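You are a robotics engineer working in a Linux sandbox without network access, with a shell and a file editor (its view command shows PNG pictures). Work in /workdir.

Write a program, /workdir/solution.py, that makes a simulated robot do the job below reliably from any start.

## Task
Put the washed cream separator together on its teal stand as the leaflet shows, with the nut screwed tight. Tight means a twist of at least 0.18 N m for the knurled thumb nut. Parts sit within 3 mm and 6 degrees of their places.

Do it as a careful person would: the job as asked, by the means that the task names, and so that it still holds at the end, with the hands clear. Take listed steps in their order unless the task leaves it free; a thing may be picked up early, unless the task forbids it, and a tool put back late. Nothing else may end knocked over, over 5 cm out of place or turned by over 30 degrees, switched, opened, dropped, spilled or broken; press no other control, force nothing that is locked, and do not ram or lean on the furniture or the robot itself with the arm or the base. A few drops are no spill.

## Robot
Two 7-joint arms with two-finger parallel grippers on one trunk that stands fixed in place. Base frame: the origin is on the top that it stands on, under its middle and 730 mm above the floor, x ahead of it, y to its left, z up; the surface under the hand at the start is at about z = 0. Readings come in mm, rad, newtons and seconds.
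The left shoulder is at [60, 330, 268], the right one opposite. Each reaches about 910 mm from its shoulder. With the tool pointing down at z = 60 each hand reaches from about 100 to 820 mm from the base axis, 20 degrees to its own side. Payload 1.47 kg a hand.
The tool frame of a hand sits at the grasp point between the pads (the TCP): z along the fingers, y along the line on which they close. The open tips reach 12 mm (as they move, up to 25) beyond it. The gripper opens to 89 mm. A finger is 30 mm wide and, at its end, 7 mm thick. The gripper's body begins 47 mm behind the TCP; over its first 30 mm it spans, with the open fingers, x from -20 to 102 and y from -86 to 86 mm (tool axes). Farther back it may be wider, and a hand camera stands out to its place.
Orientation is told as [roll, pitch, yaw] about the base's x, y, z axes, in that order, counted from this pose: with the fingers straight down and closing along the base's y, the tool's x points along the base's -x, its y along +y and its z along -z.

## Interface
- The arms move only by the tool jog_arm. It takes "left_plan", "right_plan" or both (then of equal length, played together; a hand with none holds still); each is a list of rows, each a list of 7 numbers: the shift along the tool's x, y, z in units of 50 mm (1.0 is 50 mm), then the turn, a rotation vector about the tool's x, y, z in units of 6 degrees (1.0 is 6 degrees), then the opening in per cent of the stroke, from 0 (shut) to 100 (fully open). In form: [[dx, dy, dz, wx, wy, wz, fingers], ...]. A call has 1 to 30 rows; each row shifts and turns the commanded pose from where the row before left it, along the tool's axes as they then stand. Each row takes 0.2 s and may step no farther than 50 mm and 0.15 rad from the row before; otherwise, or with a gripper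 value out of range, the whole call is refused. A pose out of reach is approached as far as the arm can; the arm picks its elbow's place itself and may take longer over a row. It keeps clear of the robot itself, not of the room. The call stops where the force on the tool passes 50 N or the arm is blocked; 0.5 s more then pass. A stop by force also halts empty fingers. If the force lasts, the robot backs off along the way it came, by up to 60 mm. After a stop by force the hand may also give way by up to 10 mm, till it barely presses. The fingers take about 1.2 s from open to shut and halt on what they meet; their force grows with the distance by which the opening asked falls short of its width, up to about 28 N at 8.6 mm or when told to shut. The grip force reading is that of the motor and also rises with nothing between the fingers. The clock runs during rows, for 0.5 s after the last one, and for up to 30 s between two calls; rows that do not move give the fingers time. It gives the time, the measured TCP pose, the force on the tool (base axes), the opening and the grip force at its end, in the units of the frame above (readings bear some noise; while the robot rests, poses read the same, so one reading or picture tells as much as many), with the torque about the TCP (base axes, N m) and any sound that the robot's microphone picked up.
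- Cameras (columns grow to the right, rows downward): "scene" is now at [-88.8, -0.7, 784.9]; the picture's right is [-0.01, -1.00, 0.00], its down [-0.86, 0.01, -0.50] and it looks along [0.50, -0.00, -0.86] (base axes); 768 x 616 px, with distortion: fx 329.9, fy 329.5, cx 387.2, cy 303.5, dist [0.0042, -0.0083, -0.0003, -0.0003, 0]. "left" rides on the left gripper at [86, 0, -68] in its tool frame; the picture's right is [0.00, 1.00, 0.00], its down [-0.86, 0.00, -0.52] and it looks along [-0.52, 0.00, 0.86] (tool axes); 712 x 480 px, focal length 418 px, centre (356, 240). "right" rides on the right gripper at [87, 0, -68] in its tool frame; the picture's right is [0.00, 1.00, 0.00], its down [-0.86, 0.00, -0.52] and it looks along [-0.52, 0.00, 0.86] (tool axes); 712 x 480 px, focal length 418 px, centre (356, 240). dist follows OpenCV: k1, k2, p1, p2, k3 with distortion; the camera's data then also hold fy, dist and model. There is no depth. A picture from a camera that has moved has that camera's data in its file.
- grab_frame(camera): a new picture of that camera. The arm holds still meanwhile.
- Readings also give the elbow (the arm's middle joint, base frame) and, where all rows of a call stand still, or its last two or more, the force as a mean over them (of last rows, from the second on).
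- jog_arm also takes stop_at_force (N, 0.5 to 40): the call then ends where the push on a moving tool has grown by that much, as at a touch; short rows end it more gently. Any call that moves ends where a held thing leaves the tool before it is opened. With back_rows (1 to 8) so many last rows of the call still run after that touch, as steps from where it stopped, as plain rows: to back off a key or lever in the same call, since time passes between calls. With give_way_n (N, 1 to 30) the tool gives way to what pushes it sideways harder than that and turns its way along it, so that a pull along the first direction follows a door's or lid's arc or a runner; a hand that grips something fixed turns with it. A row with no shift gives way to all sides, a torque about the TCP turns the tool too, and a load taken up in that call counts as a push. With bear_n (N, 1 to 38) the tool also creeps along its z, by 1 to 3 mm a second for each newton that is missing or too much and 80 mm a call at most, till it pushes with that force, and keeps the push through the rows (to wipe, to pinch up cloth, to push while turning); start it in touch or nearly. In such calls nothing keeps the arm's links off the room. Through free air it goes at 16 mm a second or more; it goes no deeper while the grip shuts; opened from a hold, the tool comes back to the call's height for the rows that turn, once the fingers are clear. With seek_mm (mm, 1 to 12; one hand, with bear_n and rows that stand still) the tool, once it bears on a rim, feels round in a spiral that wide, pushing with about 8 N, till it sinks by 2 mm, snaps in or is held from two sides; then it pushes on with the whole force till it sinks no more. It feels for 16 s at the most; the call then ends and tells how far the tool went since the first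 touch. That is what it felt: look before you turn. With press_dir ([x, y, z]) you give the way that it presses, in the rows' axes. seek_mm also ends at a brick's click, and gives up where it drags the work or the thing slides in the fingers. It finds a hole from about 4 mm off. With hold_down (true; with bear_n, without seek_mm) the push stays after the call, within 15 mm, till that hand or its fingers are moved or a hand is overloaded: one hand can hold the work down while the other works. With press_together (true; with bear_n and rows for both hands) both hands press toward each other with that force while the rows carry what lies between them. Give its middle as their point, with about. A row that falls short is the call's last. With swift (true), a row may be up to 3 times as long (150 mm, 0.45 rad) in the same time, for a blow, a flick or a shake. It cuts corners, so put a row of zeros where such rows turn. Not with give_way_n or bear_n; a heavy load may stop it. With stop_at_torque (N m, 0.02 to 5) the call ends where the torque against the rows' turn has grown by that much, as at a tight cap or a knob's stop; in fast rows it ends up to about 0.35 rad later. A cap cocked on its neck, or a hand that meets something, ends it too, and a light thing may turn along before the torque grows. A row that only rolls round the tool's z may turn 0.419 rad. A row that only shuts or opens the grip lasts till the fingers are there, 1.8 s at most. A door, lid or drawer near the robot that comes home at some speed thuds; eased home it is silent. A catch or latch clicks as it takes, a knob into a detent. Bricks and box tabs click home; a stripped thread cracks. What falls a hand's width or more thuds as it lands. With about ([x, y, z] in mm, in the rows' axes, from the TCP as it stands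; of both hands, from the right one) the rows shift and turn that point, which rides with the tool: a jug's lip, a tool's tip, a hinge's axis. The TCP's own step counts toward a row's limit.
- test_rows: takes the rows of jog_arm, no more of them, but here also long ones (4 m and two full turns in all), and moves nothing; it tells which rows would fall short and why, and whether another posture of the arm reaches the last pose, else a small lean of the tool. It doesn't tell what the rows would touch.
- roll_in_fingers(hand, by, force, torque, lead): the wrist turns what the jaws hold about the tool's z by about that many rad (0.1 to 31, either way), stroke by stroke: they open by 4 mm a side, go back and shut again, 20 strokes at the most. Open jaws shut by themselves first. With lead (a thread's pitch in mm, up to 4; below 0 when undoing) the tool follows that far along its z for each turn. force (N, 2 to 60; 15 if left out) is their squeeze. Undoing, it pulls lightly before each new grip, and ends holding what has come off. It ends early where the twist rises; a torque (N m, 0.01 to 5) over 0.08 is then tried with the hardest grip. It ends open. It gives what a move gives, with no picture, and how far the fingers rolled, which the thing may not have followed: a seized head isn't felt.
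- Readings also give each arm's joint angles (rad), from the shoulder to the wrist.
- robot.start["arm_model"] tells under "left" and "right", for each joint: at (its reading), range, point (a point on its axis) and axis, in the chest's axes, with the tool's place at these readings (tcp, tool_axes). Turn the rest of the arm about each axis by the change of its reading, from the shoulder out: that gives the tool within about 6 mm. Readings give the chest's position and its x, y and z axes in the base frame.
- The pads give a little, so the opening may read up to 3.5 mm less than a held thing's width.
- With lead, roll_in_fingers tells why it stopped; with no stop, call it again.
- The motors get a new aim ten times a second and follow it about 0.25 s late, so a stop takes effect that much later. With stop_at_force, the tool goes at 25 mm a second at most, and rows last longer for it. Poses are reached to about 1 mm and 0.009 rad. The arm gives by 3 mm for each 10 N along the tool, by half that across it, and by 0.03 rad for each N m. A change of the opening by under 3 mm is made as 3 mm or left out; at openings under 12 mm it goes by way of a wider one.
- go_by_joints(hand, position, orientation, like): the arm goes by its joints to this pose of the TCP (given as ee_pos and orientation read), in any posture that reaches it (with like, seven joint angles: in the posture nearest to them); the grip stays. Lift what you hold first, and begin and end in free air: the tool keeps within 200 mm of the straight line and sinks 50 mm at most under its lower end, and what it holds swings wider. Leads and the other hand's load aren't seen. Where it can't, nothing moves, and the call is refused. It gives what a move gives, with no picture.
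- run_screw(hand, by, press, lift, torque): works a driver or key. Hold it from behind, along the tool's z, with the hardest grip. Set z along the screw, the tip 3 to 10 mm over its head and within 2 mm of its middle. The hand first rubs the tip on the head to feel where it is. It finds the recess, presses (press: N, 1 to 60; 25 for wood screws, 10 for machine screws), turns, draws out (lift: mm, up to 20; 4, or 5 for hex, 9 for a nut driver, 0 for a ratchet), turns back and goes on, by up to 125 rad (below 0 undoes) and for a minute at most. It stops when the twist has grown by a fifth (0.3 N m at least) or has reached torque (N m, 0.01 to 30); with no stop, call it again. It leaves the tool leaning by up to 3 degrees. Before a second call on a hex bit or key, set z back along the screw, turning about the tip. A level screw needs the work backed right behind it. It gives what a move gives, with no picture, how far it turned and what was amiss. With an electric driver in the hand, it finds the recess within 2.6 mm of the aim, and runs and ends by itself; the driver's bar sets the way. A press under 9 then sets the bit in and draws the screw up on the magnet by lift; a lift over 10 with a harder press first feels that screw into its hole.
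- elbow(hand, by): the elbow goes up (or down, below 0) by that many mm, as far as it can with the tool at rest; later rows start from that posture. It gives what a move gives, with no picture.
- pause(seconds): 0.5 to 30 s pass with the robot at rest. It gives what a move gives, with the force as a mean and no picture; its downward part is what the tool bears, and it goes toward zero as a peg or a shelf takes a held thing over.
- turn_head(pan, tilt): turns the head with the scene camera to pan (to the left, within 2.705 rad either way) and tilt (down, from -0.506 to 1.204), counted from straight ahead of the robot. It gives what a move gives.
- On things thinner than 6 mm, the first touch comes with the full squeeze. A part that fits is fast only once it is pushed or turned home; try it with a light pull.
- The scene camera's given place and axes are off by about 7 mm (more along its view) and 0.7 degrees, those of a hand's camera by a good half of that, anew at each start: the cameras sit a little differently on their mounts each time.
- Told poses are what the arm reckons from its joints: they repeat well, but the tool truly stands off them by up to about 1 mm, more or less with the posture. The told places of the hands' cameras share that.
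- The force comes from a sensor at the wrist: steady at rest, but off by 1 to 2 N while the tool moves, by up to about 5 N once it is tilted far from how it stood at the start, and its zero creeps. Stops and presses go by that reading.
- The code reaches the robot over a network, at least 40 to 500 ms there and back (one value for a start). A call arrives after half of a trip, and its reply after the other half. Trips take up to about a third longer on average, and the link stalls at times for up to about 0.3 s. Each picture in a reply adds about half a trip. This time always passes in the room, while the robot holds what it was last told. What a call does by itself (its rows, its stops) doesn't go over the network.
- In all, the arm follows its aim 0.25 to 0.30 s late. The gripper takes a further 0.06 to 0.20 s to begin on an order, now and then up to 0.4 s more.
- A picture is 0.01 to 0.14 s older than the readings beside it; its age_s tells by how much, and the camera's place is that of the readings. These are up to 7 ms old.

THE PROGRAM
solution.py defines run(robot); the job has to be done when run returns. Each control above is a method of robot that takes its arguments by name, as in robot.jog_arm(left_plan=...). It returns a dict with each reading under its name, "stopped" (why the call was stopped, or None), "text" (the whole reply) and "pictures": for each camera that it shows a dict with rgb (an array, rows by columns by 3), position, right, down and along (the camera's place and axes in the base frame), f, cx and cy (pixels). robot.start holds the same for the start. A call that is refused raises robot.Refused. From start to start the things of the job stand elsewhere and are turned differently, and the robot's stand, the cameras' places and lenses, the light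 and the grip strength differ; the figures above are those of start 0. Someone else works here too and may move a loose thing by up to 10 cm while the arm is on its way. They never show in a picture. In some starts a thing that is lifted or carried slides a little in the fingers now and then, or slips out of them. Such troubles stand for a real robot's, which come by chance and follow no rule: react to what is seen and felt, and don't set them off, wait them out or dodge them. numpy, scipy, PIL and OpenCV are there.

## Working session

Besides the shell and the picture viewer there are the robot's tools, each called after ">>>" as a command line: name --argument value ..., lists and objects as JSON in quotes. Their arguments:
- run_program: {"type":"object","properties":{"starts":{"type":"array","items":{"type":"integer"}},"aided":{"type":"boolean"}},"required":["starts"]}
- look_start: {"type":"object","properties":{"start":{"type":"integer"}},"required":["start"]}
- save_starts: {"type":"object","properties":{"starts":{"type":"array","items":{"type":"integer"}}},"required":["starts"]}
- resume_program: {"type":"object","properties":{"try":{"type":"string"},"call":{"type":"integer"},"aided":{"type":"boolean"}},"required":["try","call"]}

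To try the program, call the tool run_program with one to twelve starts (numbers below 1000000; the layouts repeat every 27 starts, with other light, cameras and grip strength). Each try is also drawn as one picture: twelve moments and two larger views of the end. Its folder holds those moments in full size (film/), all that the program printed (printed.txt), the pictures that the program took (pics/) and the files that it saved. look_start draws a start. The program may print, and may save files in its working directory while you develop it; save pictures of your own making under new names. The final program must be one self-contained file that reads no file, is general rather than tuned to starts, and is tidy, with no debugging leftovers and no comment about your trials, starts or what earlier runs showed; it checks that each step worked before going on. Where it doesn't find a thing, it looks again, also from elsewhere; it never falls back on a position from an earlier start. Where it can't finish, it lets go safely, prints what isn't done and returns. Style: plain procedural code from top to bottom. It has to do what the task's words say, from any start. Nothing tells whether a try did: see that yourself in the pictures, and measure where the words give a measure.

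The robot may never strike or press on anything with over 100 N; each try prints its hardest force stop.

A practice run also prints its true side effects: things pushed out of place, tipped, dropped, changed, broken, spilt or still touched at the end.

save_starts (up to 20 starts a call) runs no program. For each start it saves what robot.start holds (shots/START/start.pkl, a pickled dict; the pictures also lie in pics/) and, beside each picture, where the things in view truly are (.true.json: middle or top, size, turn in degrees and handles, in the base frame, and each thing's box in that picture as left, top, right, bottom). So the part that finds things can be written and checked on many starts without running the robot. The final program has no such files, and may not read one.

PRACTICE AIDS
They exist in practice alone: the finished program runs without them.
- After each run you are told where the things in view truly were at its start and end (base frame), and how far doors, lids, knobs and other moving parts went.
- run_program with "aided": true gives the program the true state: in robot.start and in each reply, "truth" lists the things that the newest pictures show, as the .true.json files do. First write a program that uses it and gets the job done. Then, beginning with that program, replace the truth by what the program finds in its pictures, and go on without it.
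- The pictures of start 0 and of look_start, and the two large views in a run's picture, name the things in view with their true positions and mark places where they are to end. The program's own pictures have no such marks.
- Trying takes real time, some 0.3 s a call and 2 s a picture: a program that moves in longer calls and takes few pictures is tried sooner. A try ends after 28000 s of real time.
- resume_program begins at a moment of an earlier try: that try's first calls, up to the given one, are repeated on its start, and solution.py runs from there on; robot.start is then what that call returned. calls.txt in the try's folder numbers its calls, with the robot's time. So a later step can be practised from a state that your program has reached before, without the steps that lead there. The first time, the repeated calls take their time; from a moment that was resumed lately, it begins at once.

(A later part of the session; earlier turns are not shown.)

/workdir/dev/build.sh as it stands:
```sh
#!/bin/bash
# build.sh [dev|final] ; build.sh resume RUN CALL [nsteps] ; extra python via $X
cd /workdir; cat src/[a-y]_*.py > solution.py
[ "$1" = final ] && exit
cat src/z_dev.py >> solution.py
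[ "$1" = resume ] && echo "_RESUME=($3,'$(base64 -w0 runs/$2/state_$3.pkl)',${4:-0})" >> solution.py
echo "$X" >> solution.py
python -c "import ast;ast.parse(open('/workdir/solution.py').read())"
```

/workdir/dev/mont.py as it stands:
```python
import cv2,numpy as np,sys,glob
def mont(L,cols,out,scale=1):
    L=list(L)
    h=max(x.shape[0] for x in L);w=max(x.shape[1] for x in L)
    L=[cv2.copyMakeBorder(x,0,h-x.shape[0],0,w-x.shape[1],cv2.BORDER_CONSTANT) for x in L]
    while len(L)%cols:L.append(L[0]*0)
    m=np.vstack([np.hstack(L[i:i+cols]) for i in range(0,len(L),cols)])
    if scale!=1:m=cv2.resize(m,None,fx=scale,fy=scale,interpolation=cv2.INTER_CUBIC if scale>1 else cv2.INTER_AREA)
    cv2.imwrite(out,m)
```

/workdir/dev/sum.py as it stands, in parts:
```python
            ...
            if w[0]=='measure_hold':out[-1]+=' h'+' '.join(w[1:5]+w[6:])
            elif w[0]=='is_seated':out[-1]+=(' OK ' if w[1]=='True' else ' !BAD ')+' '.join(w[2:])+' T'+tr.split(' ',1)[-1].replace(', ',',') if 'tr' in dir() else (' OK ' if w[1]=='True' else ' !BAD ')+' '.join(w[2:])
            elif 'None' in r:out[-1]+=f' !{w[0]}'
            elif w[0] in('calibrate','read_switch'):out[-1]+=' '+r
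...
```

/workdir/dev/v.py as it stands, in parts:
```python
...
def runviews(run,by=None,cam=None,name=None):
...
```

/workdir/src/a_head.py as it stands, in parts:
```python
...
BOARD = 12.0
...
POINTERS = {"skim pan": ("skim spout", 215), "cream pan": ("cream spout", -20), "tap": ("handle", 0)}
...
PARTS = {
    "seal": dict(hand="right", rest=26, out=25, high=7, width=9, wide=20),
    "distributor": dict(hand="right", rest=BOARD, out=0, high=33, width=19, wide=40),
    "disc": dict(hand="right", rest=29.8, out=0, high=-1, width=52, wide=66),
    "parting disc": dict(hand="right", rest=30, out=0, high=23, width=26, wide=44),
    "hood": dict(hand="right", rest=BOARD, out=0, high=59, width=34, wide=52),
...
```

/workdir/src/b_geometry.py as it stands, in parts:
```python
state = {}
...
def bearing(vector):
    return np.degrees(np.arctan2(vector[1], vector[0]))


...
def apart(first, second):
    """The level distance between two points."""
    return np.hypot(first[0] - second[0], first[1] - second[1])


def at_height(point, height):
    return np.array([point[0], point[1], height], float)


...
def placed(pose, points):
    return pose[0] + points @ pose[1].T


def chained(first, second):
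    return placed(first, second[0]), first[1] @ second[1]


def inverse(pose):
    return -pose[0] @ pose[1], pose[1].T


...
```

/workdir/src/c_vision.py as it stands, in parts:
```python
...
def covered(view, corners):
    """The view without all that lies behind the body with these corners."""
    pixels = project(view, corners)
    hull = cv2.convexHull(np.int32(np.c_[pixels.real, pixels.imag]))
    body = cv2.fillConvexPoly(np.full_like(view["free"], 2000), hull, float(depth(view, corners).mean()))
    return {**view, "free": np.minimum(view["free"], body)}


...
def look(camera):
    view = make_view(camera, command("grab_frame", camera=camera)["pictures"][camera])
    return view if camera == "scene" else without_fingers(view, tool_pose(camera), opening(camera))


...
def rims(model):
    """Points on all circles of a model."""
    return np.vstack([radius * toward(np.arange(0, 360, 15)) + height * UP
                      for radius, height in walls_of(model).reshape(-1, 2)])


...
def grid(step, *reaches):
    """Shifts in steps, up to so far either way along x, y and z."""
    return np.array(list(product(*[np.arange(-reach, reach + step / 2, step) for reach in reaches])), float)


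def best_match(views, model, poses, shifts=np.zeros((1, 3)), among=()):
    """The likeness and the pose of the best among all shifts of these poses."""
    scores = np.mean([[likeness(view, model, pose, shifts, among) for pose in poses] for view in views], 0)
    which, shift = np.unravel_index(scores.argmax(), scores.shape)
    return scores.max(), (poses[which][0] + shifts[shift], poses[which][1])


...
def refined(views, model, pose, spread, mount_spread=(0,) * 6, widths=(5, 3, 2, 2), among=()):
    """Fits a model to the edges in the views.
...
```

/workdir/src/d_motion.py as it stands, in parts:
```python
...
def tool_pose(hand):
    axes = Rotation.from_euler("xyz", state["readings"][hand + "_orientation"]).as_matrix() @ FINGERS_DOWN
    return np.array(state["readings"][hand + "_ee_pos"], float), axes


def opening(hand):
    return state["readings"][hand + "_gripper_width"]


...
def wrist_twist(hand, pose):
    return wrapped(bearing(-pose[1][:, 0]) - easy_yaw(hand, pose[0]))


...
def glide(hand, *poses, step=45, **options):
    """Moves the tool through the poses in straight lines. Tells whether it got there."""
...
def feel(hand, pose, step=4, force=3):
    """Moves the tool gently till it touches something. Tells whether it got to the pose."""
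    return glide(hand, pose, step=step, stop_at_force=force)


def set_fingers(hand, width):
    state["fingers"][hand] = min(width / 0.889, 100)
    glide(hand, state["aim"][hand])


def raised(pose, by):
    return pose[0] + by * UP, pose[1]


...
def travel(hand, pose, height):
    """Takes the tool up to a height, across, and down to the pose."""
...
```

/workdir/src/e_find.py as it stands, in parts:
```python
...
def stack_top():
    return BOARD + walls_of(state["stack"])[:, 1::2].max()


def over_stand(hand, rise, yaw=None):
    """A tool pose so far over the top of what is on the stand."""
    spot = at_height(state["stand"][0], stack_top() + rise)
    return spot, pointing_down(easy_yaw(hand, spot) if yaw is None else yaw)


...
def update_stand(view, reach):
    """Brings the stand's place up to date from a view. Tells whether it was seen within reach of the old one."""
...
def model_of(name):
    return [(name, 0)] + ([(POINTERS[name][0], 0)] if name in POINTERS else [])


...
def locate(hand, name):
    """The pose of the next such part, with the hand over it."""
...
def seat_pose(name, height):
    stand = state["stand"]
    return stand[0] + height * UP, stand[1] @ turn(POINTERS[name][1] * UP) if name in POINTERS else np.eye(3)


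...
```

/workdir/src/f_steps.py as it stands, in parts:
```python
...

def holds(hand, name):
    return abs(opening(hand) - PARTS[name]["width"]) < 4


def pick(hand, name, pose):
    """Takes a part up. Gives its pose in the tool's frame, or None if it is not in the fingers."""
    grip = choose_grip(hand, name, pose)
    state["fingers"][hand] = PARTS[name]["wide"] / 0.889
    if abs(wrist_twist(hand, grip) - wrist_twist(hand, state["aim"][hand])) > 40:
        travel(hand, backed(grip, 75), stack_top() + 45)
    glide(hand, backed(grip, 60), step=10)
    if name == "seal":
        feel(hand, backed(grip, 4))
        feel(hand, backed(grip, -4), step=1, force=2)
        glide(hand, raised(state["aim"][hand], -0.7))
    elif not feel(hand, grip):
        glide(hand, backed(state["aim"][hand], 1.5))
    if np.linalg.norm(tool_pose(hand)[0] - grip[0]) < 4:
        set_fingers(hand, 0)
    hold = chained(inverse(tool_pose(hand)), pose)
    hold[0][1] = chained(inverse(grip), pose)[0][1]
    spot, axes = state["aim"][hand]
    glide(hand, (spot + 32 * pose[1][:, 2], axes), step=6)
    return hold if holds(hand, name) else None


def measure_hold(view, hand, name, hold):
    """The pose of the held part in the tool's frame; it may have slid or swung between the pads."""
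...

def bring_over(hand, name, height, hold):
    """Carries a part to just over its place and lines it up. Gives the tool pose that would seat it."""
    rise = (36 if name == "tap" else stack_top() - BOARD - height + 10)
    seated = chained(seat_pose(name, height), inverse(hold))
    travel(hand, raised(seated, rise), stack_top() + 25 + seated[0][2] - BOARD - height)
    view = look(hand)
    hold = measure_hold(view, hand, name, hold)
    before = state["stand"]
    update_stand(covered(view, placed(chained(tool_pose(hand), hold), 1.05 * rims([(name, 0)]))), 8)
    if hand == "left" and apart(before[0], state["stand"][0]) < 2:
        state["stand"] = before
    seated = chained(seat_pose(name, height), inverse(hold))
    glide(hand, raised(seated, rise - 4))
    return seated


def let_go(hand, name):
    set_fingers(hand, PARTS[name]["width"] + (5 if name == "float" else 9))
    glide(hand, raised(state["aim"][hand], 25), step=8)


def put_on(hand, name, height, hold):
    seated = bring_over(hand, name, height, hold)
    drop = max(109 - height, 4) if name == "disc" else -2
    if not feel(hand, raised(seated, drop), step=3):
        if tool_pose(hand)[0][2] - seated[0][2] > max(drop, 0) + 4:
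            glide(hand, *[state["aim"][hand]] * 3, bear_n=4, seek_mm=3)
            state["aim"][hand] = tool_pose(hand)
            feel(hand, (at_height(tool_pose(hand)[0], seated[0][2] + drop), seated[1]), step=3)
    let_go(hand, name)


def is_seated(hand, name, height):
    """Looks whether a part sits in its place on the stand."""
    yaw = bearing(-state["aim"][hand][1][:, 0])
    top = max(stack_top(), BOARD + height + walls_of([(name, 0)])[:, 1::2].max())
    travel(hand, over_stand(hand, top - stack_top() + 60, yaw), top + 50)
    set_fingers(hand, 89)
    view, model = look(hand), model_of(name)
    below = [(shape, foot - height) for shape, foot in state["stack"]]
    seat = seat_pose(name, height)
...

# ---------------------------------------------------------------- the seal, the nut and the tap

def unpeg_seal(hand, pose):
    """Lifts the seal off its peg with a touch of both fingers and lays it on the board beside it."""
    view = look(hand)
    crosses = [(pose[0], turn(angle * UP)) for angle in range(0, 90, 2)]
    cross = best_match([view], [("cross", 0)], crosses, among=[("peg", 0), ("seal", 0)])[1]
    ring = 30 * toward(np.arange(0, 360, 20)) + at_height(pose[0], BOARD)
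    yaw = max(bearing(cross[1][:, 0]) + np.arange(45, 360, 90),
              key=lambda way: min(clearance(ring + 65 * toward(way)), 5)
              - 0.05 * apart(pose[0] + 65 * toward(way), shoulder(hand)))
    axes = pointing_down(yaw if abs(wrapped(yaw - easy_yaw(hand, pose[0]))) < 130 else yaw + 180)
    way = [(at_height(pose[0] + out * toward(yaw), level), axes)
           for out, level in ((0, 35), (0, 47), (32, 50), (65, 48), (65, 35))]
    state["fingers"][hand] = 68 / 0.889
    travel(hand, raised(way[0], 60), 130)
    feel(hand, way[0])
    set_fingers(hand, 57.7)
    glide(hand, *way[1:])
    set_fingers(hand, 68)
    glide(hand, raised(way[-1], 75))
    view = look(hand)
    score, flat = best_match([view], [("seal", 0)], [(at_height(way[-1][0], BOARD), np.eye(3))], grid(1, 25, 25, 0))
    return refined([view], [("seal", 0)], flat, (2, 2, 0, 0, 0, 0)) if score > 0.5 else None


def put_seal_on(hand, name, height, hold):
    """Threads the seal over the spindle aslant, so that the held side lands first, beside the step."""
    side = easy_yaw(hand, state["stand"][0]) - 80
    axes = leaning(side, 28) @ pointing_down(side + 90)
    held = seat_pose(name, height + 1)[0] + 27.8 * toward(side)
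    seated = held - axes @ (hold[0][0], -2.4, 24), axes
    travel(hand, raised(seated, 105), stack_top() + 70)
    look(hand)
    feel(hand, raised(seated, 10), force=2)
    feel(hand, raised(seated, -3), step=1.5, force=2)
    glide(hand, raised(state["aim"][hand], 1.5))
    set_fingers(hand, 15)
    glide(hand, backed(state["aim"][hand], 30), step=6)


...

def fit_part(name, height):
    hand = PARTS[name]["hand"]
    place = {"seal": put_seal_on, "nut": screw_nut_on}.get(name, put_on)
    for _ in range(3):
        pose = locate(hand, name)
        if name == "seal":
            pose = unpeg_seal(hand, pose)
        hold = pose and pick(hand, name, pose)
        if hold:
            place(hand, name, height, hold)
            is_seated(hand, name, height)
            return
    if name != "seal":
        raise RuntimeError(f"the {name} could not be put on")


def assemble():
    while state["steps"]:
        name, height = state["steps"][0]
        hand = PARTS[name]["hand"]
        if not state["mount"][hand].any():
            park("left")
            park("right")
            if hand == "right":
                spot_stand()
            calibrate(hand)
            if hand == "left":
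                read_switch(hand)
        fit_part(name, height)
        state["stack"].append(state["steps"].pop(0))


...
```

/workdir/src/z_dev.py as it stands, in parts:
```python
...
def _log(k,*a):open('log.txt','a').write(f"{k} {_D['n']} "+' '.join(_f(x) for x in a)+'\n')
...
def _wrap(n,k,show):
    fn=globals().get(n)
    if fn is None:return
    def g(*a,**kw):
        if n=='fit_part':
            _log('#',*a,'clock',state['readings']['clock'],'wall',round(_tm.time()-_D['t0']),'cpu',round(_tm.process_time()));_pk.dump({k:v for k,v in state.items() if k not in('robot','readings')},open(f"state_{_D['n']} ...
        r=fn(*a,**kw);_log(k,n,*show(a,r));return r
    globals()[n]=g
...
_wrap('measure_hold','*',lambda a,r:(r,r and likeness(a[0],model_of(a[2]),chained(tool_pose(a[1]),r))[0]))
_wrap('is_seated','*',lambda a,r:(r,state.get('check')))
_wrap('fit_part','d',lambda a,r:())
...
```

```bash
cd /workdir; python - <<'E'
p='src/f_steps.py';s=open(p).read()
old=s[s.index('def bring_over'):s.index('# ---------------------------------------------------------------- the seal')]
new='''def bring_over(hand, name, height, hold):
    """Carries a part to just over its place and lines it up. Gives the tool pose that would seat it."""
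    rise = 36 if name == "tap" else stack_top() - BOARD - height + 10
    seated = chained(seat_pose(name, height), inverse(hold))
    travel(hand, raised(seated, rise), stack_top() + 25 + seated[0][2] - BOARD - height)
    check_hold(hand, name)
    view, before = look(hand), state["stand"]
    hold = measure_hold(view, hand, name, hold)
    view = covered(view, placed(chained(tool_pose(hand), hold), 1.05 * rims([(name, 0)])))
    update_stand(view, 8)
    if name == "tap":
        state["stand"] = refined([view], state["stack"][-1:], state["stand"], (2, 2, 0, 0, 0, 0))
    elif hand == "left" and apart(before[0], state["stand"][0]) < 2:
        state["stand"] = before
    seated = chained(seat_pose(name, height), inverse(hold))
    glide(hand, raised(seated, rise - 4))
    return seated


def let_go(hand, name):
    set_fingers(hand, PARTS[name]["width"] + (5 if name == "float" else 9))
    glide(hand, raised(state["aim"][hand], 25), step=8)


def put_on(hand, name, height, hold):
    """Lowers a part till it bears, feeling for the way in if it catches. Discs slide down the last bit."""
    seated = bring_over(hand, name, height, hold)
    drop = max(109 - height, 9) if name == "disc" else -2
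    if name == "tap" and feel(hand, raised(seated, 4), step=3):
        seated = seated[0] + 1.4 * seat_pose(name, height)[1][:, 0], seated[1]
        glide(hand, raised(seated, 3))
    if not feel(hand, raised(seated, drop), step=3):
        if tool_pose(hand)[0][2] - seated[0][2] > max(drop, 0) + 4:
            glide(hand, *[state["aim"][hand]] * 3, bear_n=4, seek_mm=3)
            state["aim"][hand] = tool_pose(hand)
            feel(hand, (at_height(tool_pose(hand)[0], seated[0][2] + drop), seated[1]), step=3)
    let_go(hand, name)


def inspect(hand, name, height):
    """The pose of a part on the stand, counted from its seat, or None if it is not there."""
    model, seat = model_of(name), seat_pose(name, height)
    top = max(stack_top(), placed(seat, rims(model))[:, 2].max())
    yaw = bearing(-state["aim"][hand][1][:, 0])
    if name == "tap":
        yaw -= 70 * np.sign(wrist_twist(hand, state["aim"][hand]))
    spot, axes = over_stand(hand, top - stack_top() + 45, yaw)
    travel(hand, (spot + 45 * axes[:, 0], axes), top + 40)
    set_fingers(hand, 89)
    view, below = look(hand), [(shape, foot - height) for shape, foot in state["stack"]]
    seat = best_match([view], below, [seat], grid(1, 4, 4, 0), among=model)[1]
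    seat = refined([view], below, seat, (1, 1, 0, 0, 0, 0), among=model)
    score, pose = best_match([view], model, [raised(seat, 6)], grid(1, 2, 2, 10), among=below)
    pose = refined([view], model, pose, (0.5, 0.5, 1, 2, 2, 2 * (name in POINTERS)), among=below)
    state["check"] = score
    return chained(inverse(seat), pose) if score > 0.3 else None


'''
s=s.replace(old,new)
s=s.replace('''def holds(hand, name):
    return abs(opening(hand) - PARTS[name]["width"]) < 4
''','''def check_hold(hand, name):
    if abs(opening(hand) - PARTS[name]["width"]) > 4:
        raise RuntimeError(f"the {name} is not in the fingers")
''')
s=s.replace('''    return hold if holds(hand, name) else None''','''    check_hold(hand, name)
    return hold''').replace(", or None if it is not in the fingers.",".")
old=s[s.index('def fit_part'):s.index('def assemble')]
new='''def fit_part(name, height):
    hand = PARTS[name]["hand"]
    place = {"seal": put_seal_on, "nut": screw_nut_on}.get(name, put_on)
    for _ in range(3):
        try:
            pose = locate(hand, name)
            if name == "seal":
                pose = unpeg_seal(hand, pose)
            place(hand, name, height, pick(hand, name, pose))
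            inspect(hand, name, height)
            return
        except RuntimeError as trouble:
            _log("!", "TROUBLE", trouble)
            if "not found" in str(trouble):
                return
            look(hand)
            look("scene")
            set_fingers(hand, PARTS[name]["wide"])


'''
s=s.replace(old,new)
s=s.replace('''    return refined([view], [("seal", 0)], flat, (2, 2, 0, 0, 0, 0)) if score > 0.5 else None''','''    if score < 0.5:
        raise RuntimeError("the seal did not land flat on the board")
    return refined([view], [("seal", 0)], flat, (2, 2, 0, 0, 0, 0))''')
s=s.replace('''            if name == "seal":
                pose = unpeg''','''            if name == "seal" and pose[0][2] > BOARD + 5:
                pose = unpeg''')
s=s.replace('''stack_top() + 70)
    look(hand)
''','''stack_top() + 70)
    check_hold(hand, name)
    look(hand)
''')
open(p,'w').write(s)
p='src/z_dev.py';s=open(p).read()
s=s.replace("_wrap('is_seated','*',lambda a,r:(r,state.get('check')))","_wrap('inspect','*',lambda a,r:(r,state.get('check')))")
open(p,'w').write(s)
p='dev/sum.py';s=open(p).read()
old=s[s.index("            elif w[0]=='is_seated'"):s.index("            elif 'None' in r")]
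s=s.replace(old,"""            elif w[0]=='inspect':out[-1]+=' I'+' '.join(w[1:]).replace('None','!None')+(' T'+tr.split(' ',1)[-1].replace(', ',',') if 'tr' in dir() else '')
""")
open(p,'w').write(s)
E
dev/build.sh; echo ok
```

```text
ok
```

>>> run_program --starts '[3,4,5,6,7,8,10,11,12,13]' --aided true

```text
start 3: the program ran to its end; ended at 1025 s after 443 calls; force stops 0; side effects: none; picture: runs/036_start3/film.png
truly, at the start (base frame, mm): separator stand middle [453.0, -80.0, 96.0], turned 135.0 degrees; rubber bowl seal middle [665.0, -82.0, 28.0], turned 135.0 degrees; milk distributor middle [727.0, -144.0, 35.0], turned 135.0 degrees; cone disc middle [789.0, -207.0, 36.0], turned 135.0 degrees; cone disc middle [851.0, -270.0, 36.0], turned 135.0 degrees; cone disc middle [591.0, -155.0, 36.0], turned 135.0 degrees; cone disc middle [652.0, -218.0, 36.0], turned 135.0 degrees; cone disc middle [714.0, -281.0, 36.0], turned 135.0 degrees; cone disc middle [516.0, -229.0, 36.0], turned 135.0 degrees; cone disc middle [578.0, -292.0, 36.0], turned 135.0 degrees; cone disc middle [639.0, -354.0, 36.0], turned 135.0 degrees; brass parting disc middle [701.0, -417.0, 44.0], turned 135.0 degrees; bowl hood middle [776.0, -343.0, 45.0], turned 135.0 degrees; skim milk pan middle [284.0, 13.0, 41.0], turned -45.0 degrees; cream pan middle [400.0, 109.0, 30.0], turned -25.0 degrees; float chamber middle [286.0, 303.0, 32.0], turned 135.0 degrees
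truly, at the end (base frame, mm): separator stand middle [453.0, -80.0, 96.0], turned 135.0 degrees; skim milk pan middle [483.0, -87.0, 125.0], turned -12.0 degrees; cream pan middle [442.0, -53.0, 166.0], turned 113.0 degrees; float chamber middle [453.0, -80.0, 198.0], turned 135.0 degrees; milk tank middle [454.0, -81.0, 253.0], turned 135.0 degrees; tank stopper middle [442.0, -68.0, 267.0], turned 134.0 degrees; separator leaflet middle [479.0, -473.0, 133.0], turned 133.0 degrees

start 4: the program ran to its end; ended at 939 s after 456 calls; force stops 0; side effects: none; picture: runs/036_start4/film.png
truly, at the start (base frame, mm): separator stand middle [432.0, -62.0, 96.0], turned 137.0 degrees; rubber bowl seal middle [644.0, -56.0, 28.0], turned 137.0 degrees; milk distributor middle [708.0, -117.0, 35.0], turned 137.0 degrees; cone disc middle [772.0, -177.0, 36.0], turned 137.0 degrees; cone disc middle [836.0, -237.0, 36.0], turned 137.0 degrees; cone disc middle [571.0, -133.0, 36.0], turned 137.0 degrees; cone disc middle [636.0, -193.0, 36.0], turned 137.0 degrees; cone disc middle [700.0, -253.0, 36.0], turned 137.0 degrees; cone disc middle [499.0, -209.0, 36.0], turned 137.0 degrees; cone disc middle [563.0, -269.0, 36.0], turned 137.0 degrees; cone disc middle [627.0, -330.0, 36.0], turned 137.0 degrees; brass parting disc middle [691.0, -390.0, 44.0], turned 137.0 degrees; bowl hood middle [764.0, -314.0, 45.0], turned 137.0 degrees; skim milk pan middle [259.0, 24.0, 41.0], turned -43.0 degrees; cream pan middle [372.0, 125.0, 30.0], turned -23.0 degrees; float chamber middle [251.0, 314.0, 32.0], turned 137.0 degrees
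truly, at the end (base frame, mm): separator stand middle [432.0, -62.0, 96.0], turned 137.0 degrees; skim milk pan middle [462.0, -68.0, 125.0], turned -10.0 degrees; cream pan middle [419.0, -36.0, 166.0], turned 116.0 degrees; float chamber middle [430.0, -63.0, 198.0], turned 136.0 degrees; milk tank middle [429.0, -63.0, 253.0], turned 132.0 degrees; tank stopper middle [417.0, -51.0, 267.0], turned 137.0 degrees; separator leaflet middle [386.0, -613.0, 133.0], turned 116.0 degrees

start 5: the program ran to its end; ended at 906 s after 440 calls; force stops 0; side effects: none; picture: runs/036_start5/film.png
truly, at the start (base frame, mm): separator stand middle [431.0, -61.0, 96.0], turned 135.0 degrees; rubber bowl seal middle [644.0, -60.0, 28.0], turned 135.0 degrees; milk distributor middle [706.0, -122.0, 35.0], turned 135.0 degrees; cone disc middle [768.0, -184.0, 36.0], turned 135.0 degrees; cone disc middle [831.0, -246.0, 36.0], turned 135.0 degrees; cone disc middle [570.0, -135.0, 36.0], turned 135.0 degrees; cone disc middle [632.0, -197.0, 36.0], turned 135.0 degrees; cone disc middle [694.0, -259.0, 36.0], turned 135.0 degrees; cone disc middle [496.0, -209.0, 36.0], turned 135.0 degrees; cone disc middle [558.0, -271.0, 36.0], turned 135.0 degrees; cone disc middle [620.0, -333.0, 36.0], turned 135.0 degrees; brass parting disc middle [683.0, -395.0, 44.0], turned 135.0 degrees; bowl hood middle [757.0, -321.0, 45.0], turned 135.0 degrees; skim milk pan middle [262.0, 30.0, 41.0], turned -45.0 degrees; cream pan middle [377.0, 128.0, 30.0], turned -25.0 degrees; float chamber middle [260.0, 320.0, 32.0], turned 135.0 degrees
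truly, at the end (base frame, mm): separator stand middle [431.0, -61.0, 96.0], turned 135.0 degrees; skim milk pan middle [462.0, -67.0, 125.0], turned -10.0 degrees; cream pan middle [421.0, -34.0, 166.0], turned 114.0 degrees; float chamber middle [432.0, -61.0, 198.0], turned 135.0 degrees; milk tank middle [431.0, -59.0, 253.0], turned 135.0 degrees; tank stopper middle [421.0, -49.0, 268.0], turned 135.0 degrees; separator leaflet middle [400.0, -481.0, 133.0], turned 128.0 degrees

start 6: the program ran to its end; ended at 985 s after 461 calls; force stops 0; side effects: none; picture: runs/036_start6/film.png
truly, at the start (base frame, mm): separator stand middle [456.0, -94.0, 96.0], turned 134.0 degrees; rubber bowl seal middle [668.0, -98.0, 28.0], turned 134.0 degrees; milk distributor middle [729.0, -162.0, 35.0], turned 134.0 degrees; cone disc middle [790.0, -225.0, 36.0], turned 134.0 degrees; cone disc middle [851.0, -289.0, 36.0], turned 134.0 degrees; cone disc middle [592.0, -171.0, 36.0], turned 134.0 degrees; cone disc middle [653.0, -235.0, 36.0], turned 134.0 degrees; cone disc middle [714.0, -298.0, 36.0], turned 134.0 degrees; cone disc middle [516.0, -244.0, 36.0], turned 134.0 degrees; cone disc middle [577.0, -307.0, 36.0], turned 134.0 degrees; cone disc middle [638.0, -371.0, 36.0], turned 134.0 degrees; brass parting disc middle [699.0, -434.0, 44.0], turned 134.0 degrees; bowl hood middle [775.0, -362.0, 45.0], turned 134.0 degrees; skim milk pan middle [288.0, 1.0, 41.0], turned -46.0 degrees; cream pan middle [406.0, 96.0, 30.0], turned -26.0 degrees; float chamber middle [294.0, 291.0, 32.0], turned 134.0 degrees
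truly, at the end (base frame, mm): separator stand middle [456.0, -94.0, 96.0], turned 134.0 degrees; skim milk pan middle [486.0, -96.0, 125.0], turned -5.0 degrees; cream pan middle [445.0, -66.0, 166.0], turned 112.0 degrees; float chamber middle [456.0, -94.0, 198.0], turned 134.0 degrees; milk tank middle [455.0, -94.0, 253.0], turned 132.0 degrees; tank stopper middle [443.0, -81.0, 267.0], turned 134.0 degrees; separator leaflet middle [400.0, -531.0, 133.0], turned 141.0 degrees

start 7: the program ran to its end; ended at 1098 s after 445 calls; force stops 0; side effects: none; picture: runs/036_start7/film.png
truly, at the start (base frame, mm): separator stand middle [424.0, -72.0, 96.0], turned 133.0 degrees; rubber bowl seal middle [636.0, -79.0, 28.0], turned 133.0 degrees; milk distributor middle [696.0, -143.0, 35.0], turned 133.0 degrees; cone disc middle [757.0, -207.0, 36.0], turned 133.0 degrees; cone disc middle [817.0, -272.0, 36.0], turned 133.0 degrees; cone disc middle [560.0, -150.0, 36.0], turned 133.0 degrees; cone disc middle [620.0, -215.0, 36.0], turned 133.0 degrees; cone disc middle [680.0, -279.0, 36.0], turned 133.0 degrees; cone disc middle [483.0, -222.0, 36.0], turned 133.0 degrees; cone disc middle [543.0, -286.0, 36.0], turned 133.0 degrees; cone disc middle [603.0, -351.0, 36.0], turned 133.0 degrees; brass parting disc middle [663.0, -415.0, 44.0], turned 133.0 degrees; bowl hood middle [740.0, -343.0, 45.0], turned 133.0 degrees; skim milk pan middle [258.0, 26.0, 41.0], turned -47.0 degrees; cream pan middle [377.0, 119.0, 30.0], turned -27.0 degrees; float chamber middle [268.0, 316.0, 32.0], turned 133.0 degrees
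truly, at the end (base frame, mm): separator stand middle [425.0, -72.0, 96.0], turned 133.0 degrees; skim milk pan middle [454.0, -79.0, 125.0], turned -13.0 degrees; cream pan middle [413.0, -45.0, 166.0], turned 113.0 degrees; float chamber middle [425.0, -73.0, 198.0], turned 133.0 degrees; milk tank middle [426.0, -74.0, 253.0], turned 133.0 degrees; tank stopper middle [415.0, -62.0, 267.0], turned 133.0 degrees; separator leaflet middle [380.0, -484.0, 133.0], turned 154.0 degrees

start 8: the program ran to its end; ended at 952 s after 463 calls; force stops 0; side effects: none; picture: runs/036_start8/film.png
truly, at the start (base frame, mm): separator stand middle [419.0, -61.0, 96.0], turned 134.0 degrees; rubber bowl seal middle [632.0, -67.0, 28.0], turned 134.0 degrees; milk distributor middle [692.0, -130.0, 35.0], turned 134.0 degrees; cone disc middle [753.0, -194.0, 36.0], turned 134.0 degrees; cone disc middle [813.0, -258.0, 36.0], turned 134.0 degrees; cone disc middle [555.0, -139.0, 36.0], turned 134.0 degrees; cone disc middle [616.0, -203.0, 36.0], turned 134.0 degrees; cone disc middle [677.0, -266.0, 36.0], turned 134.0 degrees; cone disc middle [479.0, -211.0, 36.0], turned 134.0 degrees; cone disc middle [540.0, -275.0, 36.0], turned 134.0 degrees; cone disc middle [600.0, -339.0, 36.0], turned 134.0 degrees; brass parting disc middle [661.0, -403.0, 44.0], turned 134.0 degrees; bowl hood middle [737.0, -330.0, 45.0], turned 134.0 degrees; skim milk pan middle [252.0, 35.0, 41.0], turned -46.0 degrees; cream pan middle [370.0, 129.0, 30.0], turned -26.0 degrees; float chamber middle [260.0, 325.0, 32.0], turned 134.0 degrees
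truly, at the end (base frame, mm): separator stand middle [419.0, -61.0, 96.0], turned 133.0 degrees; skim milk pan middle [448.0, -67.0, 125.0], turned -12.0 degrees; cream pan middle [403.0, -34.0, 166.0], turned 119.0 degrees; float chamber middle [418.0, -61.0, 198.0], turned 136.0 degrees; milk tank middle [417.0, -62.0, 253.0], turned 137.0 degrees; tank stopper middle [405.0, -50.0, 267.0], turned 134.0 degrees; separator leaflet middle [384.0, -494.0, 133.0], turned 124.0 degrees

start 10: the program ran to its end; ended at 1066 s after 444 calls; force stops 0; side effects: none; picture: runs/036_start10/film.png
truly, at the start (base frame, mm): separator stand middle [428.0, -51.0, 96.0], turned 135.0 degrees; rubber bowl seal middle [640.0, -50.0, 28.0], turned 135.0 degrees; milk distributor middle [702.0, -112.0, 35.0], turned 135.0 degrees; cone disc middle [765.0, -173.0, 36.0], turned 135.0 degrees; cone disc middle [828.0, -235.0, 36.0], turned 135.0 degrees; cone disc middle [566.0, -125.0, 36.0], turned 135.0 degrees; cone disc middle [629.0, -186.0, 36.0], turned 135.0 degrees; cone disc middle [691.0, -248.0, 36.0], turned 135.0 degrees; cone disc middle [492.0, -199.0, 36.0], turned 135.0 degrees; cone disc middle [555.0, -261.0, 36.0], turned 135.0 degrees; cone disc middle [618.0, -323.0, 36.0], turned 135.0 degrees; brass parting disc middle [680.0, -385.0, 44.0], turned 135.0 degrees; bowl hood middle [754.0, -310.0, 45.0], turned 135.0 degrees; skim milk pan middle [257.0, 39.0, 41.0], turned -45.0 degrees; cream pan middle [372.0, 137.0, 30.0], turned -25.0 degrees; float chamber middle [255.0, 329.0, 32.0], turned 135.0 degrees
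truly, at the end (base frame, mm): separator stand middle [428.0, -51.0, 96.0], turned 135.0 degrees; skim milk pan middle [458.0, -55.0, 125.0], turned -8.0 degrees; cream pan middle [412.0, -26.0, 166.0], turned 123.0 degrees; float chamber middle [428.0, -51.0, 198.0], turned 136.0 degrees; milk tank middle [427.0, -50.0, 253.0], turned 135.0 degrees; tank stopper middle [417.0, -40.0, 268.0], turned 136.0 degrees; separator leaflet middle [458.0, -548.0, 133.0], turned 133.0 degrees

start 11: the program ran to its end; ended at 1053 s after 470 calls; force stops 0; side effects: none; picture: runs/036_start11/film.png
truly, at the start (base frame, mm): separator stand middle [456.0, -80.0, 96.0], turned 135.0 degrees; rubber bowl seal middle [669.0, -81.0, 28.0], turned 135.0 degrees; milk distributor middle [730.0, -144.0, 35.0], turned 135.0 degrees; cone disc middle [792.0, -206.0, 36.0], turned 135.0 degrees; cone disc middle [854.0, -269.0, 36.0], turned 135.0 degrees; cone disc middle [594.0, -155.0, 36.0], turned 135.0 degrees; cone disc middle [656.0, -217.0, 36.0], turned 135.0 degrees; cone disc middle [718.0, -280.0, 36.0], turned 135.0 degrees; cone disc middle [519.0, -229.0, 36.0], turned 135.0 degrees; cone disc middle [581.0, -291.0, 36.0], turned 135.0 degrees; cone disc middle [643.0, -354.0, 36.0], turned 135.0 degrees; brass parting disc middle [705.0, -416.0, 44.0], turned 135.0 degrees; bowl hood middle [780.0, -342.0, 45.0], turned 135.0 degrees; skim milk pan middle [287.0, 13.0, 41.0], turned -45.0 degrees; cream pan middle [403.0, 109.0, 30.0], turned -25.0 degrees; float chamber middle [289.0, 303.0, 32.0], turned 135.0 degrees
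truly, at the end (base frame, mm): separator stand middle [457.0, -80.0, 96.0], turned 135.0 degrees; skim milk pan middle [487.0, -83.0, 125.0], turned -7.0 degrees; cream pan middle [442.0, -54.0, 166.0], turned 121.0 degrees; float chamber middle [457.0, -81.0, 198.0], turned 135.0 degrees; milk tank middle [456.0, -81.0, 253.0], turned 136.0 degrees; tank stopper middle [443.0, -69.0, 267.0], turned 135.0 degrees; separator leaflet middle [385.0, -508.0, 133.0], turned 152.0 degrees

start 12: the program ran to its end; ended at 995 s after 444 calls; force stops 0; side effects: none; picture: runs/036_start12/film.png
truly, at the start (base frame, mm): separator stand middle [452.0, -91.0, 96.0], turned 135.0 degrees; rubber bowl seal middle [664.0, -93.0, 28.0], turned 135.0 degrees; milk distributor middle [726.0, -155.0, 35.0], turned 135.0 degrees; cone disc middle [787.0, -218.0, 36.0], turned 135.0 degrees; cone disc middle [849.0, -281.0, 36.0], turned 135.0 degrees; cone disc middle [589.0, -166.0, 36.0], turned 135.0 degrees; cone disc middle [651.0, -229.0, 36.0], turned 135.0 degrees; cone disc middle [713.0, -292.0, 36.0], turned 135.0 degrees; cone disc middle [514.0, -240.0, 36.0], turned 135.0 degrees; cone disc middle [576.0, -303.0, 36.0], turned 135.0 degrees; cone disc middle [638.0, -365.0, 36.0], turned 135.0 degrees; brass parting disc middle [700.0, -428.0, 44.0], turned 135.0 degrees; bowl hood middle [774.0, -354.0, 45.0], turned 135.0 degrees; skim milk pan middle [283.0, 2.0, 41.0], turned -45.0 degrees; cream pan middle [399.0, 98.0, 30.0], turned -25.0 degrees; float chamber middle [285.0, 292.0, 32.0], turned 135.0 degrees
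truly, at the end (base frame, mm): separator stand middle [452.0, -91.0, 96.0], turned 135.0 degrees; skim milk pan middle [481.0, -99.0, 125.0], turned -14.0 degrees; cream pan middle [439.0, -65.0, 166.0], turned 115.0 degrees; float chamber middle [452.0, -94.0, 198.0], turned 135.0 degrees; milk tank middle [451.0, -96.0, 253.0], turned 135.0 degrees; tank stopper middle [440.0, -83.0, 267.0], turned 135.0 degrees; separator leaflet middle [369.0, -503.0, 133.0], turned 145.0 degrees

start 13: the program ran to its end; ended at 1038 s after 444 calls; force stops 0; side effects: none; picture: runs/036_start13/film.png
truly, at the start (base frame, mm): separator stand middle [425.0, -69.0, 96.0], turned 133.0 degrees; rubber bowl seal middle [637.0, -78.0, 28.0], turned 133.0 degrees; milk distributor middle [696.0, -142.0, 35.0], turned 133.0 degrees; cone disc middle [756.0, -207.0, 36.0], turned 133.0 degrees; cone disc middle [815.0, -272.0, 36.0], turned 133.0 degrees; cone disc middle [560.0, -149.0, 36.0], turned 133.0 degrees; cone disc middle [619.0, -213.0, 36.0], turned 133.0 degrees; cone disc middle [679.0, -278.0, 36.0], turned 133.0 degrees; cone disc middle [482.0, -220.0, 36.0], turned 133.0 degrees; cone disc middle [542.0, -285.0, 36.0], turned 133.0 degrees; cone disc middle [601.0, -349.0, 36.0], turned 133.0 degrees; brass parting disc middle [661.0, -414.0, 44.0], turned 133.0 degrees; bowl hood middle [738.0, -343.0, 45.0], turned 133.0 degrees; skim milk pan middle [259.0, 30.0, 41.0], turned -47.0 degrees; cream pan middle [379.0, 122.0, 30.0], turned -27.0 degrees; float chamber middle [272.0, 320.0, 32.0], turned 133.0 degrees
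truly, at the end (base frame, mm): separator stand middle [425.0, -69.0, 96.0], turned 133.0 degrees; skim milk pan middle [455.0, -75.0, 125.0], turned -12.0 degrees; cream pan middle [412.0, -42.0, 166.0], turned 116.0 degrees; float chamber middle [425.0, -70.0, 198.0], turned 131.0 degrees; milk tank middle [426.0, -70.0, 253.0], turned 132.0 degrees; tank stopper middle [414.0, -57.0, 267.0], turned 134.0 degrees; separator leaflet middle [418.0, -514.0, 133.0], turned 125.0 degrees
```

```bash
cd /workdir; W=330 python dev/sum.py 036 '!|END'
```

```text
>> 036_start10
  61 distributor 91: v0.63 h<-1.9 -0.0 50.4 t4.9 0.59 t194.8 !75[jog_ <425.4 -51.6 153.0 t5.4 y-160.2> bear_n seek_mm the right tool went since the first touch: [-1.7, 0.1, -0] t153.0 I<-1.9 0.0 -1.5 t0.5 y-0.0> 0.64 T[427,-51,126] z[103,149] t0 y133
  253 hood 91: v0.69 h<-7.8 0.0 75.6 t7.9 0.81 t189.9 !267[jog_ <425.2 -52.6 178.4 t7.6 y179.8> bear_n seek_mm the right tool went since the first touch: [-0.9, -1.2, -2] t178.4 I<0.1 -1.0 -0.1 t0.2 y-0.0> 0.76 T[428,-52,136] z[103,168] t0 y136
  402 tank 200: v0.67 h<0.4 -66.2 91.6 t2.8 0.60 !nostand t300.1 I<0.4 0.0 -0.3 t0.1 y-0.0> 0.55 T[428,-51,96] z[12,179] t0 y135
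  444 END left 0 clock 1066.30 wall 2382 cpu 80:
>> 036_start11
  61 distributor 91: v0.70 h<-4.6 0.1 50.3 t8.7 0.61 t217.2 !75[jog_ <455.0 -81.0 153.8 t7.9 y-159.9> bear_n seek_mm the right tool went since the first touch: [-0.4, -0.1, -] t153.5 I<0.3 0.0 -1.2 t0.5 y-0.0> 0.63 T[457,-80,126] z[103,149] t0 y133
  272 nut 156: v0.68 h<0.4 0.1 26.8 t0.1 0.60 t205.1 t203.5 t200.3 t196.1 t193.8 I<-1.7 -1.2 -1.7 t0.3 y0.0> 0.71 T[457,-80,96] z[12,179] t0 y135 !nostand calibrate [1.11, -5.83, 12.65, 0.37, -0.21, 0.0] <456.6 -80.3 12.0 t0.0 y0.0> read_switch <456.6 -80.3 12.0 t0.0 y134.7>
  322 skim pan 84: v6 v0.64 t95.8 !338[TROUBLE the skim pan is not in the fingers] v6 v0.65 h<-0.0 -47.5 74.0 t0.4 0.37 t170.3 I<-0.3 0.1 -0.4 t0.1 y1.2> 0.44 T[487,-83,125] z[96,154] t0 y-7
  390 float chamber 166: v0.81 h<0.1 48.0 50.3 t0.3 0.66 !nostand t228.7 I<0.3 0.1 -0.2 t0.0 y0.0> 0.76 T[457,-80,198] z[178,218] t0 y135
  447 tap 209: v0.71 h<11.8 0.0 107.0 t0.1 0.61 t328.1 I!None 0.18 T[443,-69,267] z[218,316] t6 y135
  470 END left 0 clock 1053.00 wall 2735 cpu 114:
>> 036_start12
  61 distributor 91: v0.66 h<-3.3 -0.1 51.3 t6.9 0.69 t189.0 !75[jog_ <449.8 -90.7 154.2 t6.7 y-170.2> bear_n seek_mm the right tool went since the first touch: [-0.4, 0.6, -1] t154.2 I<-0.7 0.8 -1.5 t0.4 y0.0> 0.70 T[452,-90,126] z[103,149] t0 y135
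  420 tap 209: v0.63 h<11.3 0.6 106.7 t0.3 0.60 t343.3 t343.6 !435[jog_ <441.6 -86.6 327.6 t0.5 y134.2> bear_n seek_mm the left tool went since the first touch: [-2.4, -2.4, 0.0] t327.6 I!None 0.19 T[452,-91,96] z[12,179] t0 y135
  444 END left 0 clock 994.50 wall 2349 cpu 81:
>> 036_start13
  61 distributor 91: v0.72 h<-0.7 -0.2 50.9 t0.9 0.71 t164.2 !75[jog_ <424.7 -69.5 154.0 t1.3 y-159.9> bear_n seek_mm the right tool went since the first touch: [-1.2, -1.1, 0] t153.9 I<-0.7 -1.0 -1.4 t0.4 y-0.0> 0.62 T[425,-69,126] z[103,149] t0 y132
  253 hood 91: v0.68 h<-5.3 -0.2 76.6 t4.5 0.76 t191.3 !267[jog_ <424.6 -69.5 180.0 t4.6 y179.5> bear_n seek_mm the right tool went since the first touch: [-0.8, -1.1, -1] t180.0 I<-0.2 -1.0 -0.9 t0.2 y0.0> 0.76 T[425,-69,136] z[103,169] t0 y133
  403 tank 200: v0.67 h<0.3 -66.8 90.9 t3.0 0.58 !nostand I<0.1 -0.8 -0.4 t0.1 y-0.0> 0.62 T[425,-69,96] z[12,179] t0 y133
  422 tap 209: v0.58 h<12.2 -0.1 107.2 t0.0 0.54 t343.9 I!None 0.22 T[425,-69,96] z[12,179] t0 y133
  444 END left 0 clock 1037.50 wall 2462 cpu 84:
>> 036_start3
  118 disc 101.50: v0.73 h<-0.6 0.2 13.5 t18.1 0.68 t150.2 !132[jog_ <451.3 -79.7 134.4 t18.2 y-170.2> bear_n seek_mm the right tool went since the first touch: [-0.7, 1.1, -] I<-2.0 1.1 -0.7 t1.0 y-0.0> 0.63 T[453,-79,121] z[114,128] t0 y137
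  419 tap 209: v0.60 h<11.9 -0.2 107.0 t0.0 0.59 t343.4 t343.5 !434[jog_ <444.9 -72.2 327.6 t0.1 y134.5> bear_n seek_mm the left tool went since the first touch: [-0.3, 0.0, -15.] I!None 0.19 T[453,-80,96] z[12,179] t0 y135
  443 END left 0 clock 1025.10 wall 2453 cpu 87:
>> 036_start4
  213 disc 116.50: v0 !close_look v5 v0.82 h<0.1 0.1 13.6 t27.9 0.68 I<0.1 0.9 1.1 t0.2 y-0.0> 0.70 T[431,-62,135] z[128,143] t0 y136
  264 hood 91: v0.73 h<-10.9 0.1 75.5 t10.2 0.75 t190.5 !278[jog_ <429.4 -62.0 179.3 t10.1 y179.7> bear_n seek_mm the right tool went since the first touch: [-1.7, -0.5, -] t179.2 I<-1.2 -0.6 -0.9 t0.1 y-0.0> 0.73 T[431,-63,136] z[103,168] t0 y143
  414 tank 200: v0.68 h<-1.3 -67.0 94.5 t4.3 0.39 !nostand t301.6 I<-1.4 -1.7 -0.4 t0.0 y0.0> 0.58 T[432,-62,96] z[12,179] t0 y137
  433 tap 209: v0.68 h<12.3 -0.2 107.5 t0.2 0.56 I!None 0.21 T[432,-62,96] z[12,179] t0 y137
  456 END left 0 clock 939.40 wall 2160 cpu 118:
>> 036_start5
  398 tank 200: v0.64 h<-0.2 -66.4 91.6 t2.9 0.53 !nostand t300.7 I<-0.4 0.3 -0.9 t0.1 y0.0> 0.60 T[431,-61,96] z[12,179] t0 y135
  440 END left 0 clock 906.40 wall 2143 cpu 84:
>> 036_start6
  270 nut 156: v0.64 !277[jog_ <592.6 -4.2 71.0 t0.1 y-150.1> stopped in row 6 (right hand): the held thing left the tool] !277[TROUBLE the nut is not in the fingers] v2 v0.61 h<0.4 0.5 26.9 t0.2 0.58 t205.2 t203.6 t200.7 t196.6 t193.5 I<0.3 -1.1 -0.8 t0.7 y0.0> 0.78 T[456,-94,174] z[168,180] t0 y-36 calibrate [-0.28, 1.52, 4.78, 
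  381 float chamber 166: v0.85 h<0.2 48.4 49.8 t0.2 0.77 !nostand t228.0 I<-0.8 0.6 0.0 t0.0 y0.0> 0.79 T[456,-94,198] z[178,218] t0 y134
  419 tank 200: v0.67 h<1.2 -66.0 92.1 t3.1 0.55 !nostand I<-1.0 0.7 -0.4 t0.1 y0.0> 0.63 T[455,-94,253] z[212,293] t0 y132
  438 tap 209: v0.64 h<12.2 0.3 107.1 t0.3 0.58 t327.9 I!None 0.23 T[443,-81,267] z[218,316] t6 y134
  461 END left 0 clock 984.80 wall 2332 cpu 97:
>> 036_start7
  61 distributor 91: v0.67 h<-0.3 -0.1 51.0 t1.0 0.64 t183.4 !75[jog_ <421.9 -72.3 153.8 t1.6 y-160.0> bear_n seek_mm the right tool went since the first touch: [-2.3, -1.6, -] t153.7 I<-1.8 -1.0 -2.1 t1.9 y-0.0> 0.67 T[424,-72,126] z[103,149] t0 y130
  253 hood 91: v0.58 h<-5.1 -0.2 76.2 t4.6 0.79 t191.0 !267[jog_ <423.5 -71.4 179.2 t4.6 y-179.9> bear_n seek_mm the right tool went since the first touch: [-1.0, -0.2, -] t179.1 I<0.5 -0.5 0.2 t0.2 y-0.0> 0.73 T[424,-72,136] z[103,168] t0 y134
  423 tap 209: v0.61 h<9.8 0.5 110.2 t2.7 0.67 t344.7 I!None 0.19 T[425,-72,96] z[12,179] t0 y133
  445 END left 0 clock 1097.70 wall 2603 cpu 86:
>> 036_start8
  342 cream pan 136: v0.72 !349[jog_ <312.0 107.0 91.6 t0.2 y138.0> stopped in row 6 (left hand): the held thing left the tool] !349[TROUBLE the cream pan is not in the fingers] v5 v0.67 h<-0.3 -48.1 48.7 t0.4 0.48 t196.8 I<-0.6 -0.1 -0.3 t0.1 y0.7> 0.48 T[405,-35,166] z[148,184] t0 y119
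  419 tank 200: v0.69 h<1.2 -65.9 90.7 t3.4 0.51 !nostand t299.3 I<0.0 -1.0 -0.2 t0.2 y-0.0> 0.60 T[420,-62,253] z[212,293] t0 y133
  438 tap 209: v0.65 h<10.9 0.0 106.7 t0.6 0.52 t332.0 !454[jog_ <410.0 -55.1 331.6 t0.9 y133.0> bear_n seek_mm the left tool went since the first touch: [-1.3, -2.1, -0.] t331.6 I!None 0.20 T[405,-50,267] z[218,316] t6 y134
  463 END left 0 clock 951.60 wall 2203 cpu 101:
```

```bash
cd /workdir; awk '$2>=213 && $2<=236' runs/036_start4/log.txt | grep -v '^m' | cut -c1-200; grep '^v' runs/036_start4/log.txt | head -1;  awk '$2>=322 && $2<=356' runs/036_start11/log.txt | cut -c1-200 | grep -v '^m 3[24]'; cat > dev/t1.py <<'E'
exec(open('/workdir/dev/v.py').read())
ims=[]
for run,a,b in [('036_start4',213,233),('036_start11',330,356)]:
    for v in runviews(run,by=['close_look','fit_part']):
        if a<=v['info']['n']<=b and v['camera']!='scene':ims.append(cv2.resize(v['raw'][...,::-1],None,fx=.65,fy=.65))
ims+=[ims[0]*0]*6
cv2.imwrite('dev/o.png',np.vstack([np.hstack(ims[i:i+3]) for i in (0,3)]))
E
rm dev/o.png; python dev/t1.py
```

```text
= 213 disc [431, -62, 132] z[125, 139] t0 y135 stand [432, -62, 96] z[12, 179] t0 y137
* 213 inspect <-0.0 0.1 1.2 t0.1 y0.0> 0.69
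d 213 fit_part
# 213 disc 116.50 clock 359.60 wall 555 cpu 44
= 216 disc [836, -237, 36] z[29, 43] t0 y137 stand [432, -62, 96] z[12, 179] t0 y137
v 216 identify
* 216 close_look None
= 220 disc [431, -62, 132] z[125, 139] t0 y135 stand [432, -62, 96] z[12, 179] t0 y137
= 223 disc [836, -237, 36] z[29, 43] t0 y137 stand [432, -62, 96] z[12, 179] t0 y137
= 226 disc [431, -62, 132] z[125, 139] t0 y135 stand [432, -62, 96] z[12, 179] t0 y137
v 226 identify parti:0.79@693,-393,12 hood:0.76@764,-314,12 float:0.76@494,117,12 nut:0.73@565,37,12 disc:0.69@836,-237,30
= 229 disc [836, -237, 36] z[29, 43] t0 y137 stand [432, -62, 96] z[12, 179] t0 y137
v 229 identify disc:0.82@836,-237,30
* 229 close_look <836.4 -237.0 29.8 t0.0 y0.0>
* 233 pick <0.3 0.0 13.7 t27.8 y-157.4>
v 29 identify disc:0.90@574,-130,30 disc:0.89@774,-176,30 disc:0.88@638,-191,30 disc:0.86@501,-206,30 disc:0.83@701,-252,30 disc:0.81@565,-267,30 parti:0.77@693,-393,12 float:0.77@496,118,12 hood:0.74@765,-313,12 nut:0.74@565,37,12 disc:0.72@627,-327,30 seal:0.69@644,-54,26 distr:0.64@707,-115,12 disc:0.40@467,-610,30
= 322 pan [287, 13, 41] z[12, 70] t0 y-45 stand [457, -80, 96] z[12, 179] t0 y135
* 322 read_switch <456.6 -80.3 12.0 t0.0 y134.7>
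# 322 skim pan 84 clock 760.90 wall 2131 cpu 58
= 325 pan [287, 13, 41] z[12, 70] t0 y-45 stand [457, -80, 96] z[12, 179] t0 y135
= 328 pan [287, 13, 41] z[12, 70] t0 y-45 stand [457, -80, 96] z[12, 179] t0 y135
m 330 jog_ <205.6 64.9 340.1 t24.1 y118.9> w 88.80 0.10 F [0.0, 0.1, -0.3]
= 331 pan [287, 13, 41] z[12, 70] t0 y-45 stand [457, -80, 96] z[12, 179] t0 y135
v 331 identify float:0.83@290,303,12 cream:0.83@376,121,12 float:0.75@525,93,12 skim :0.73@266,33,12 tank:0.62@172,166,12 tap:0.61@388,239,12
m 332 go_b <225.4 8.9 224.8 t0.2 y120.6> w 88.80 0.10 F [-0.1, -0.1, -0.1]
m 333 jog_ <225.3 10.0 196.8 t0.2 y120.6> w 88.80 0.10 F [-0.1, 0.1, -0.4]
= 334 pan [287, 13, 41] z[12, 70] t0 y-45 stand [457, -80, 96] z[12, 179] t0 y135
v 334 identify skim :0.64@266,33,12
* 334 close_look <266.4 33.2 12.0 t0.0 y-48.3>
m 335 jog_ <224.0 12.3 146.9 t0.3 y116.8> w 16.10 0.00 F [-0.1, 0.1, -0.1]
t 336 jog_ <224.3 11.9 95.8 t0.2 y116.8> w 16.10 0.10 F [0.0, 0.2, 0.8] stopped in row 16 (left hand): TOUCH
m 337 jog_ <224.1 11.7 96.9 t0.2 y116.8> w 16.10 0.20 F [-0.1, -0.1, -0.2]
m 338 jog_ <223.9 12.2 128.7 t0.2 y116.8> w 16.10 0.10 F [-0.2, -0.1, -0.4]
! 338 TROUBLE the skim pan is not in the fingers
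= 339 pan [312, -5, 41] z[12, 70] t0 y-45 stand [457, -80, 96] z[12, 179] t0 y135
= 345 pan [312, -5, 41] z[12, 70] t0 y-45 stand [457, -80, 96] z[12, 179] t0 y135
= 348 pan [312, -5, 41] z[12, 70] t0 y-45 stand [457, -80, 96] z[12, 179] t0 y135
m 350 jog_ <205.6 64.9 339.8 t24.2 y119.0> w 88.80 0.00 F [0.0, 0.1, -0.1]
= 351 pan [312, -5, 41] z[12, 70] t0 y-45 stand [457, -80, 96] z[12, 179] t0 y135
v 351 identify float:0.84@290,302,12 cream:0.84@376,121,12 float:0.77@524,93,12 skim :0.69@291,16,12 tank:0.64@172,166,12 tap:0.61@388,239,12
m 352 go_b <250.4 -8.1 224.6 t0.3 y120.3> w 88.80 0.10 F [-0.1, -0.1, -0.2]
m 353 jog_ <250.3 -8.6 196.9 t0.2 y120.3> w 88.80 0.00 F [-0.4, 0.0, -0.2]
= 354 pan [312, -5, 41] z[12, 70] t0 y-45 stand [457, -80, 96] z[12, 179] t0 y135
v 354 identify skim :0.65@291,16,12
* 354 close_look <290.9 15.7 12.0 t0.0 y-48.5>
m 355 jog_ <247.8 -5.5 147.1 t0.1 y116.5> w 16.10 0.00 F [-0.2, -0.3, -0.3]
m 356 jog_ <248.4 -5.6 85.9 t0.1 y116.6> w 16.10 0.10 F [-0.3, -0.1, -0.1]
```

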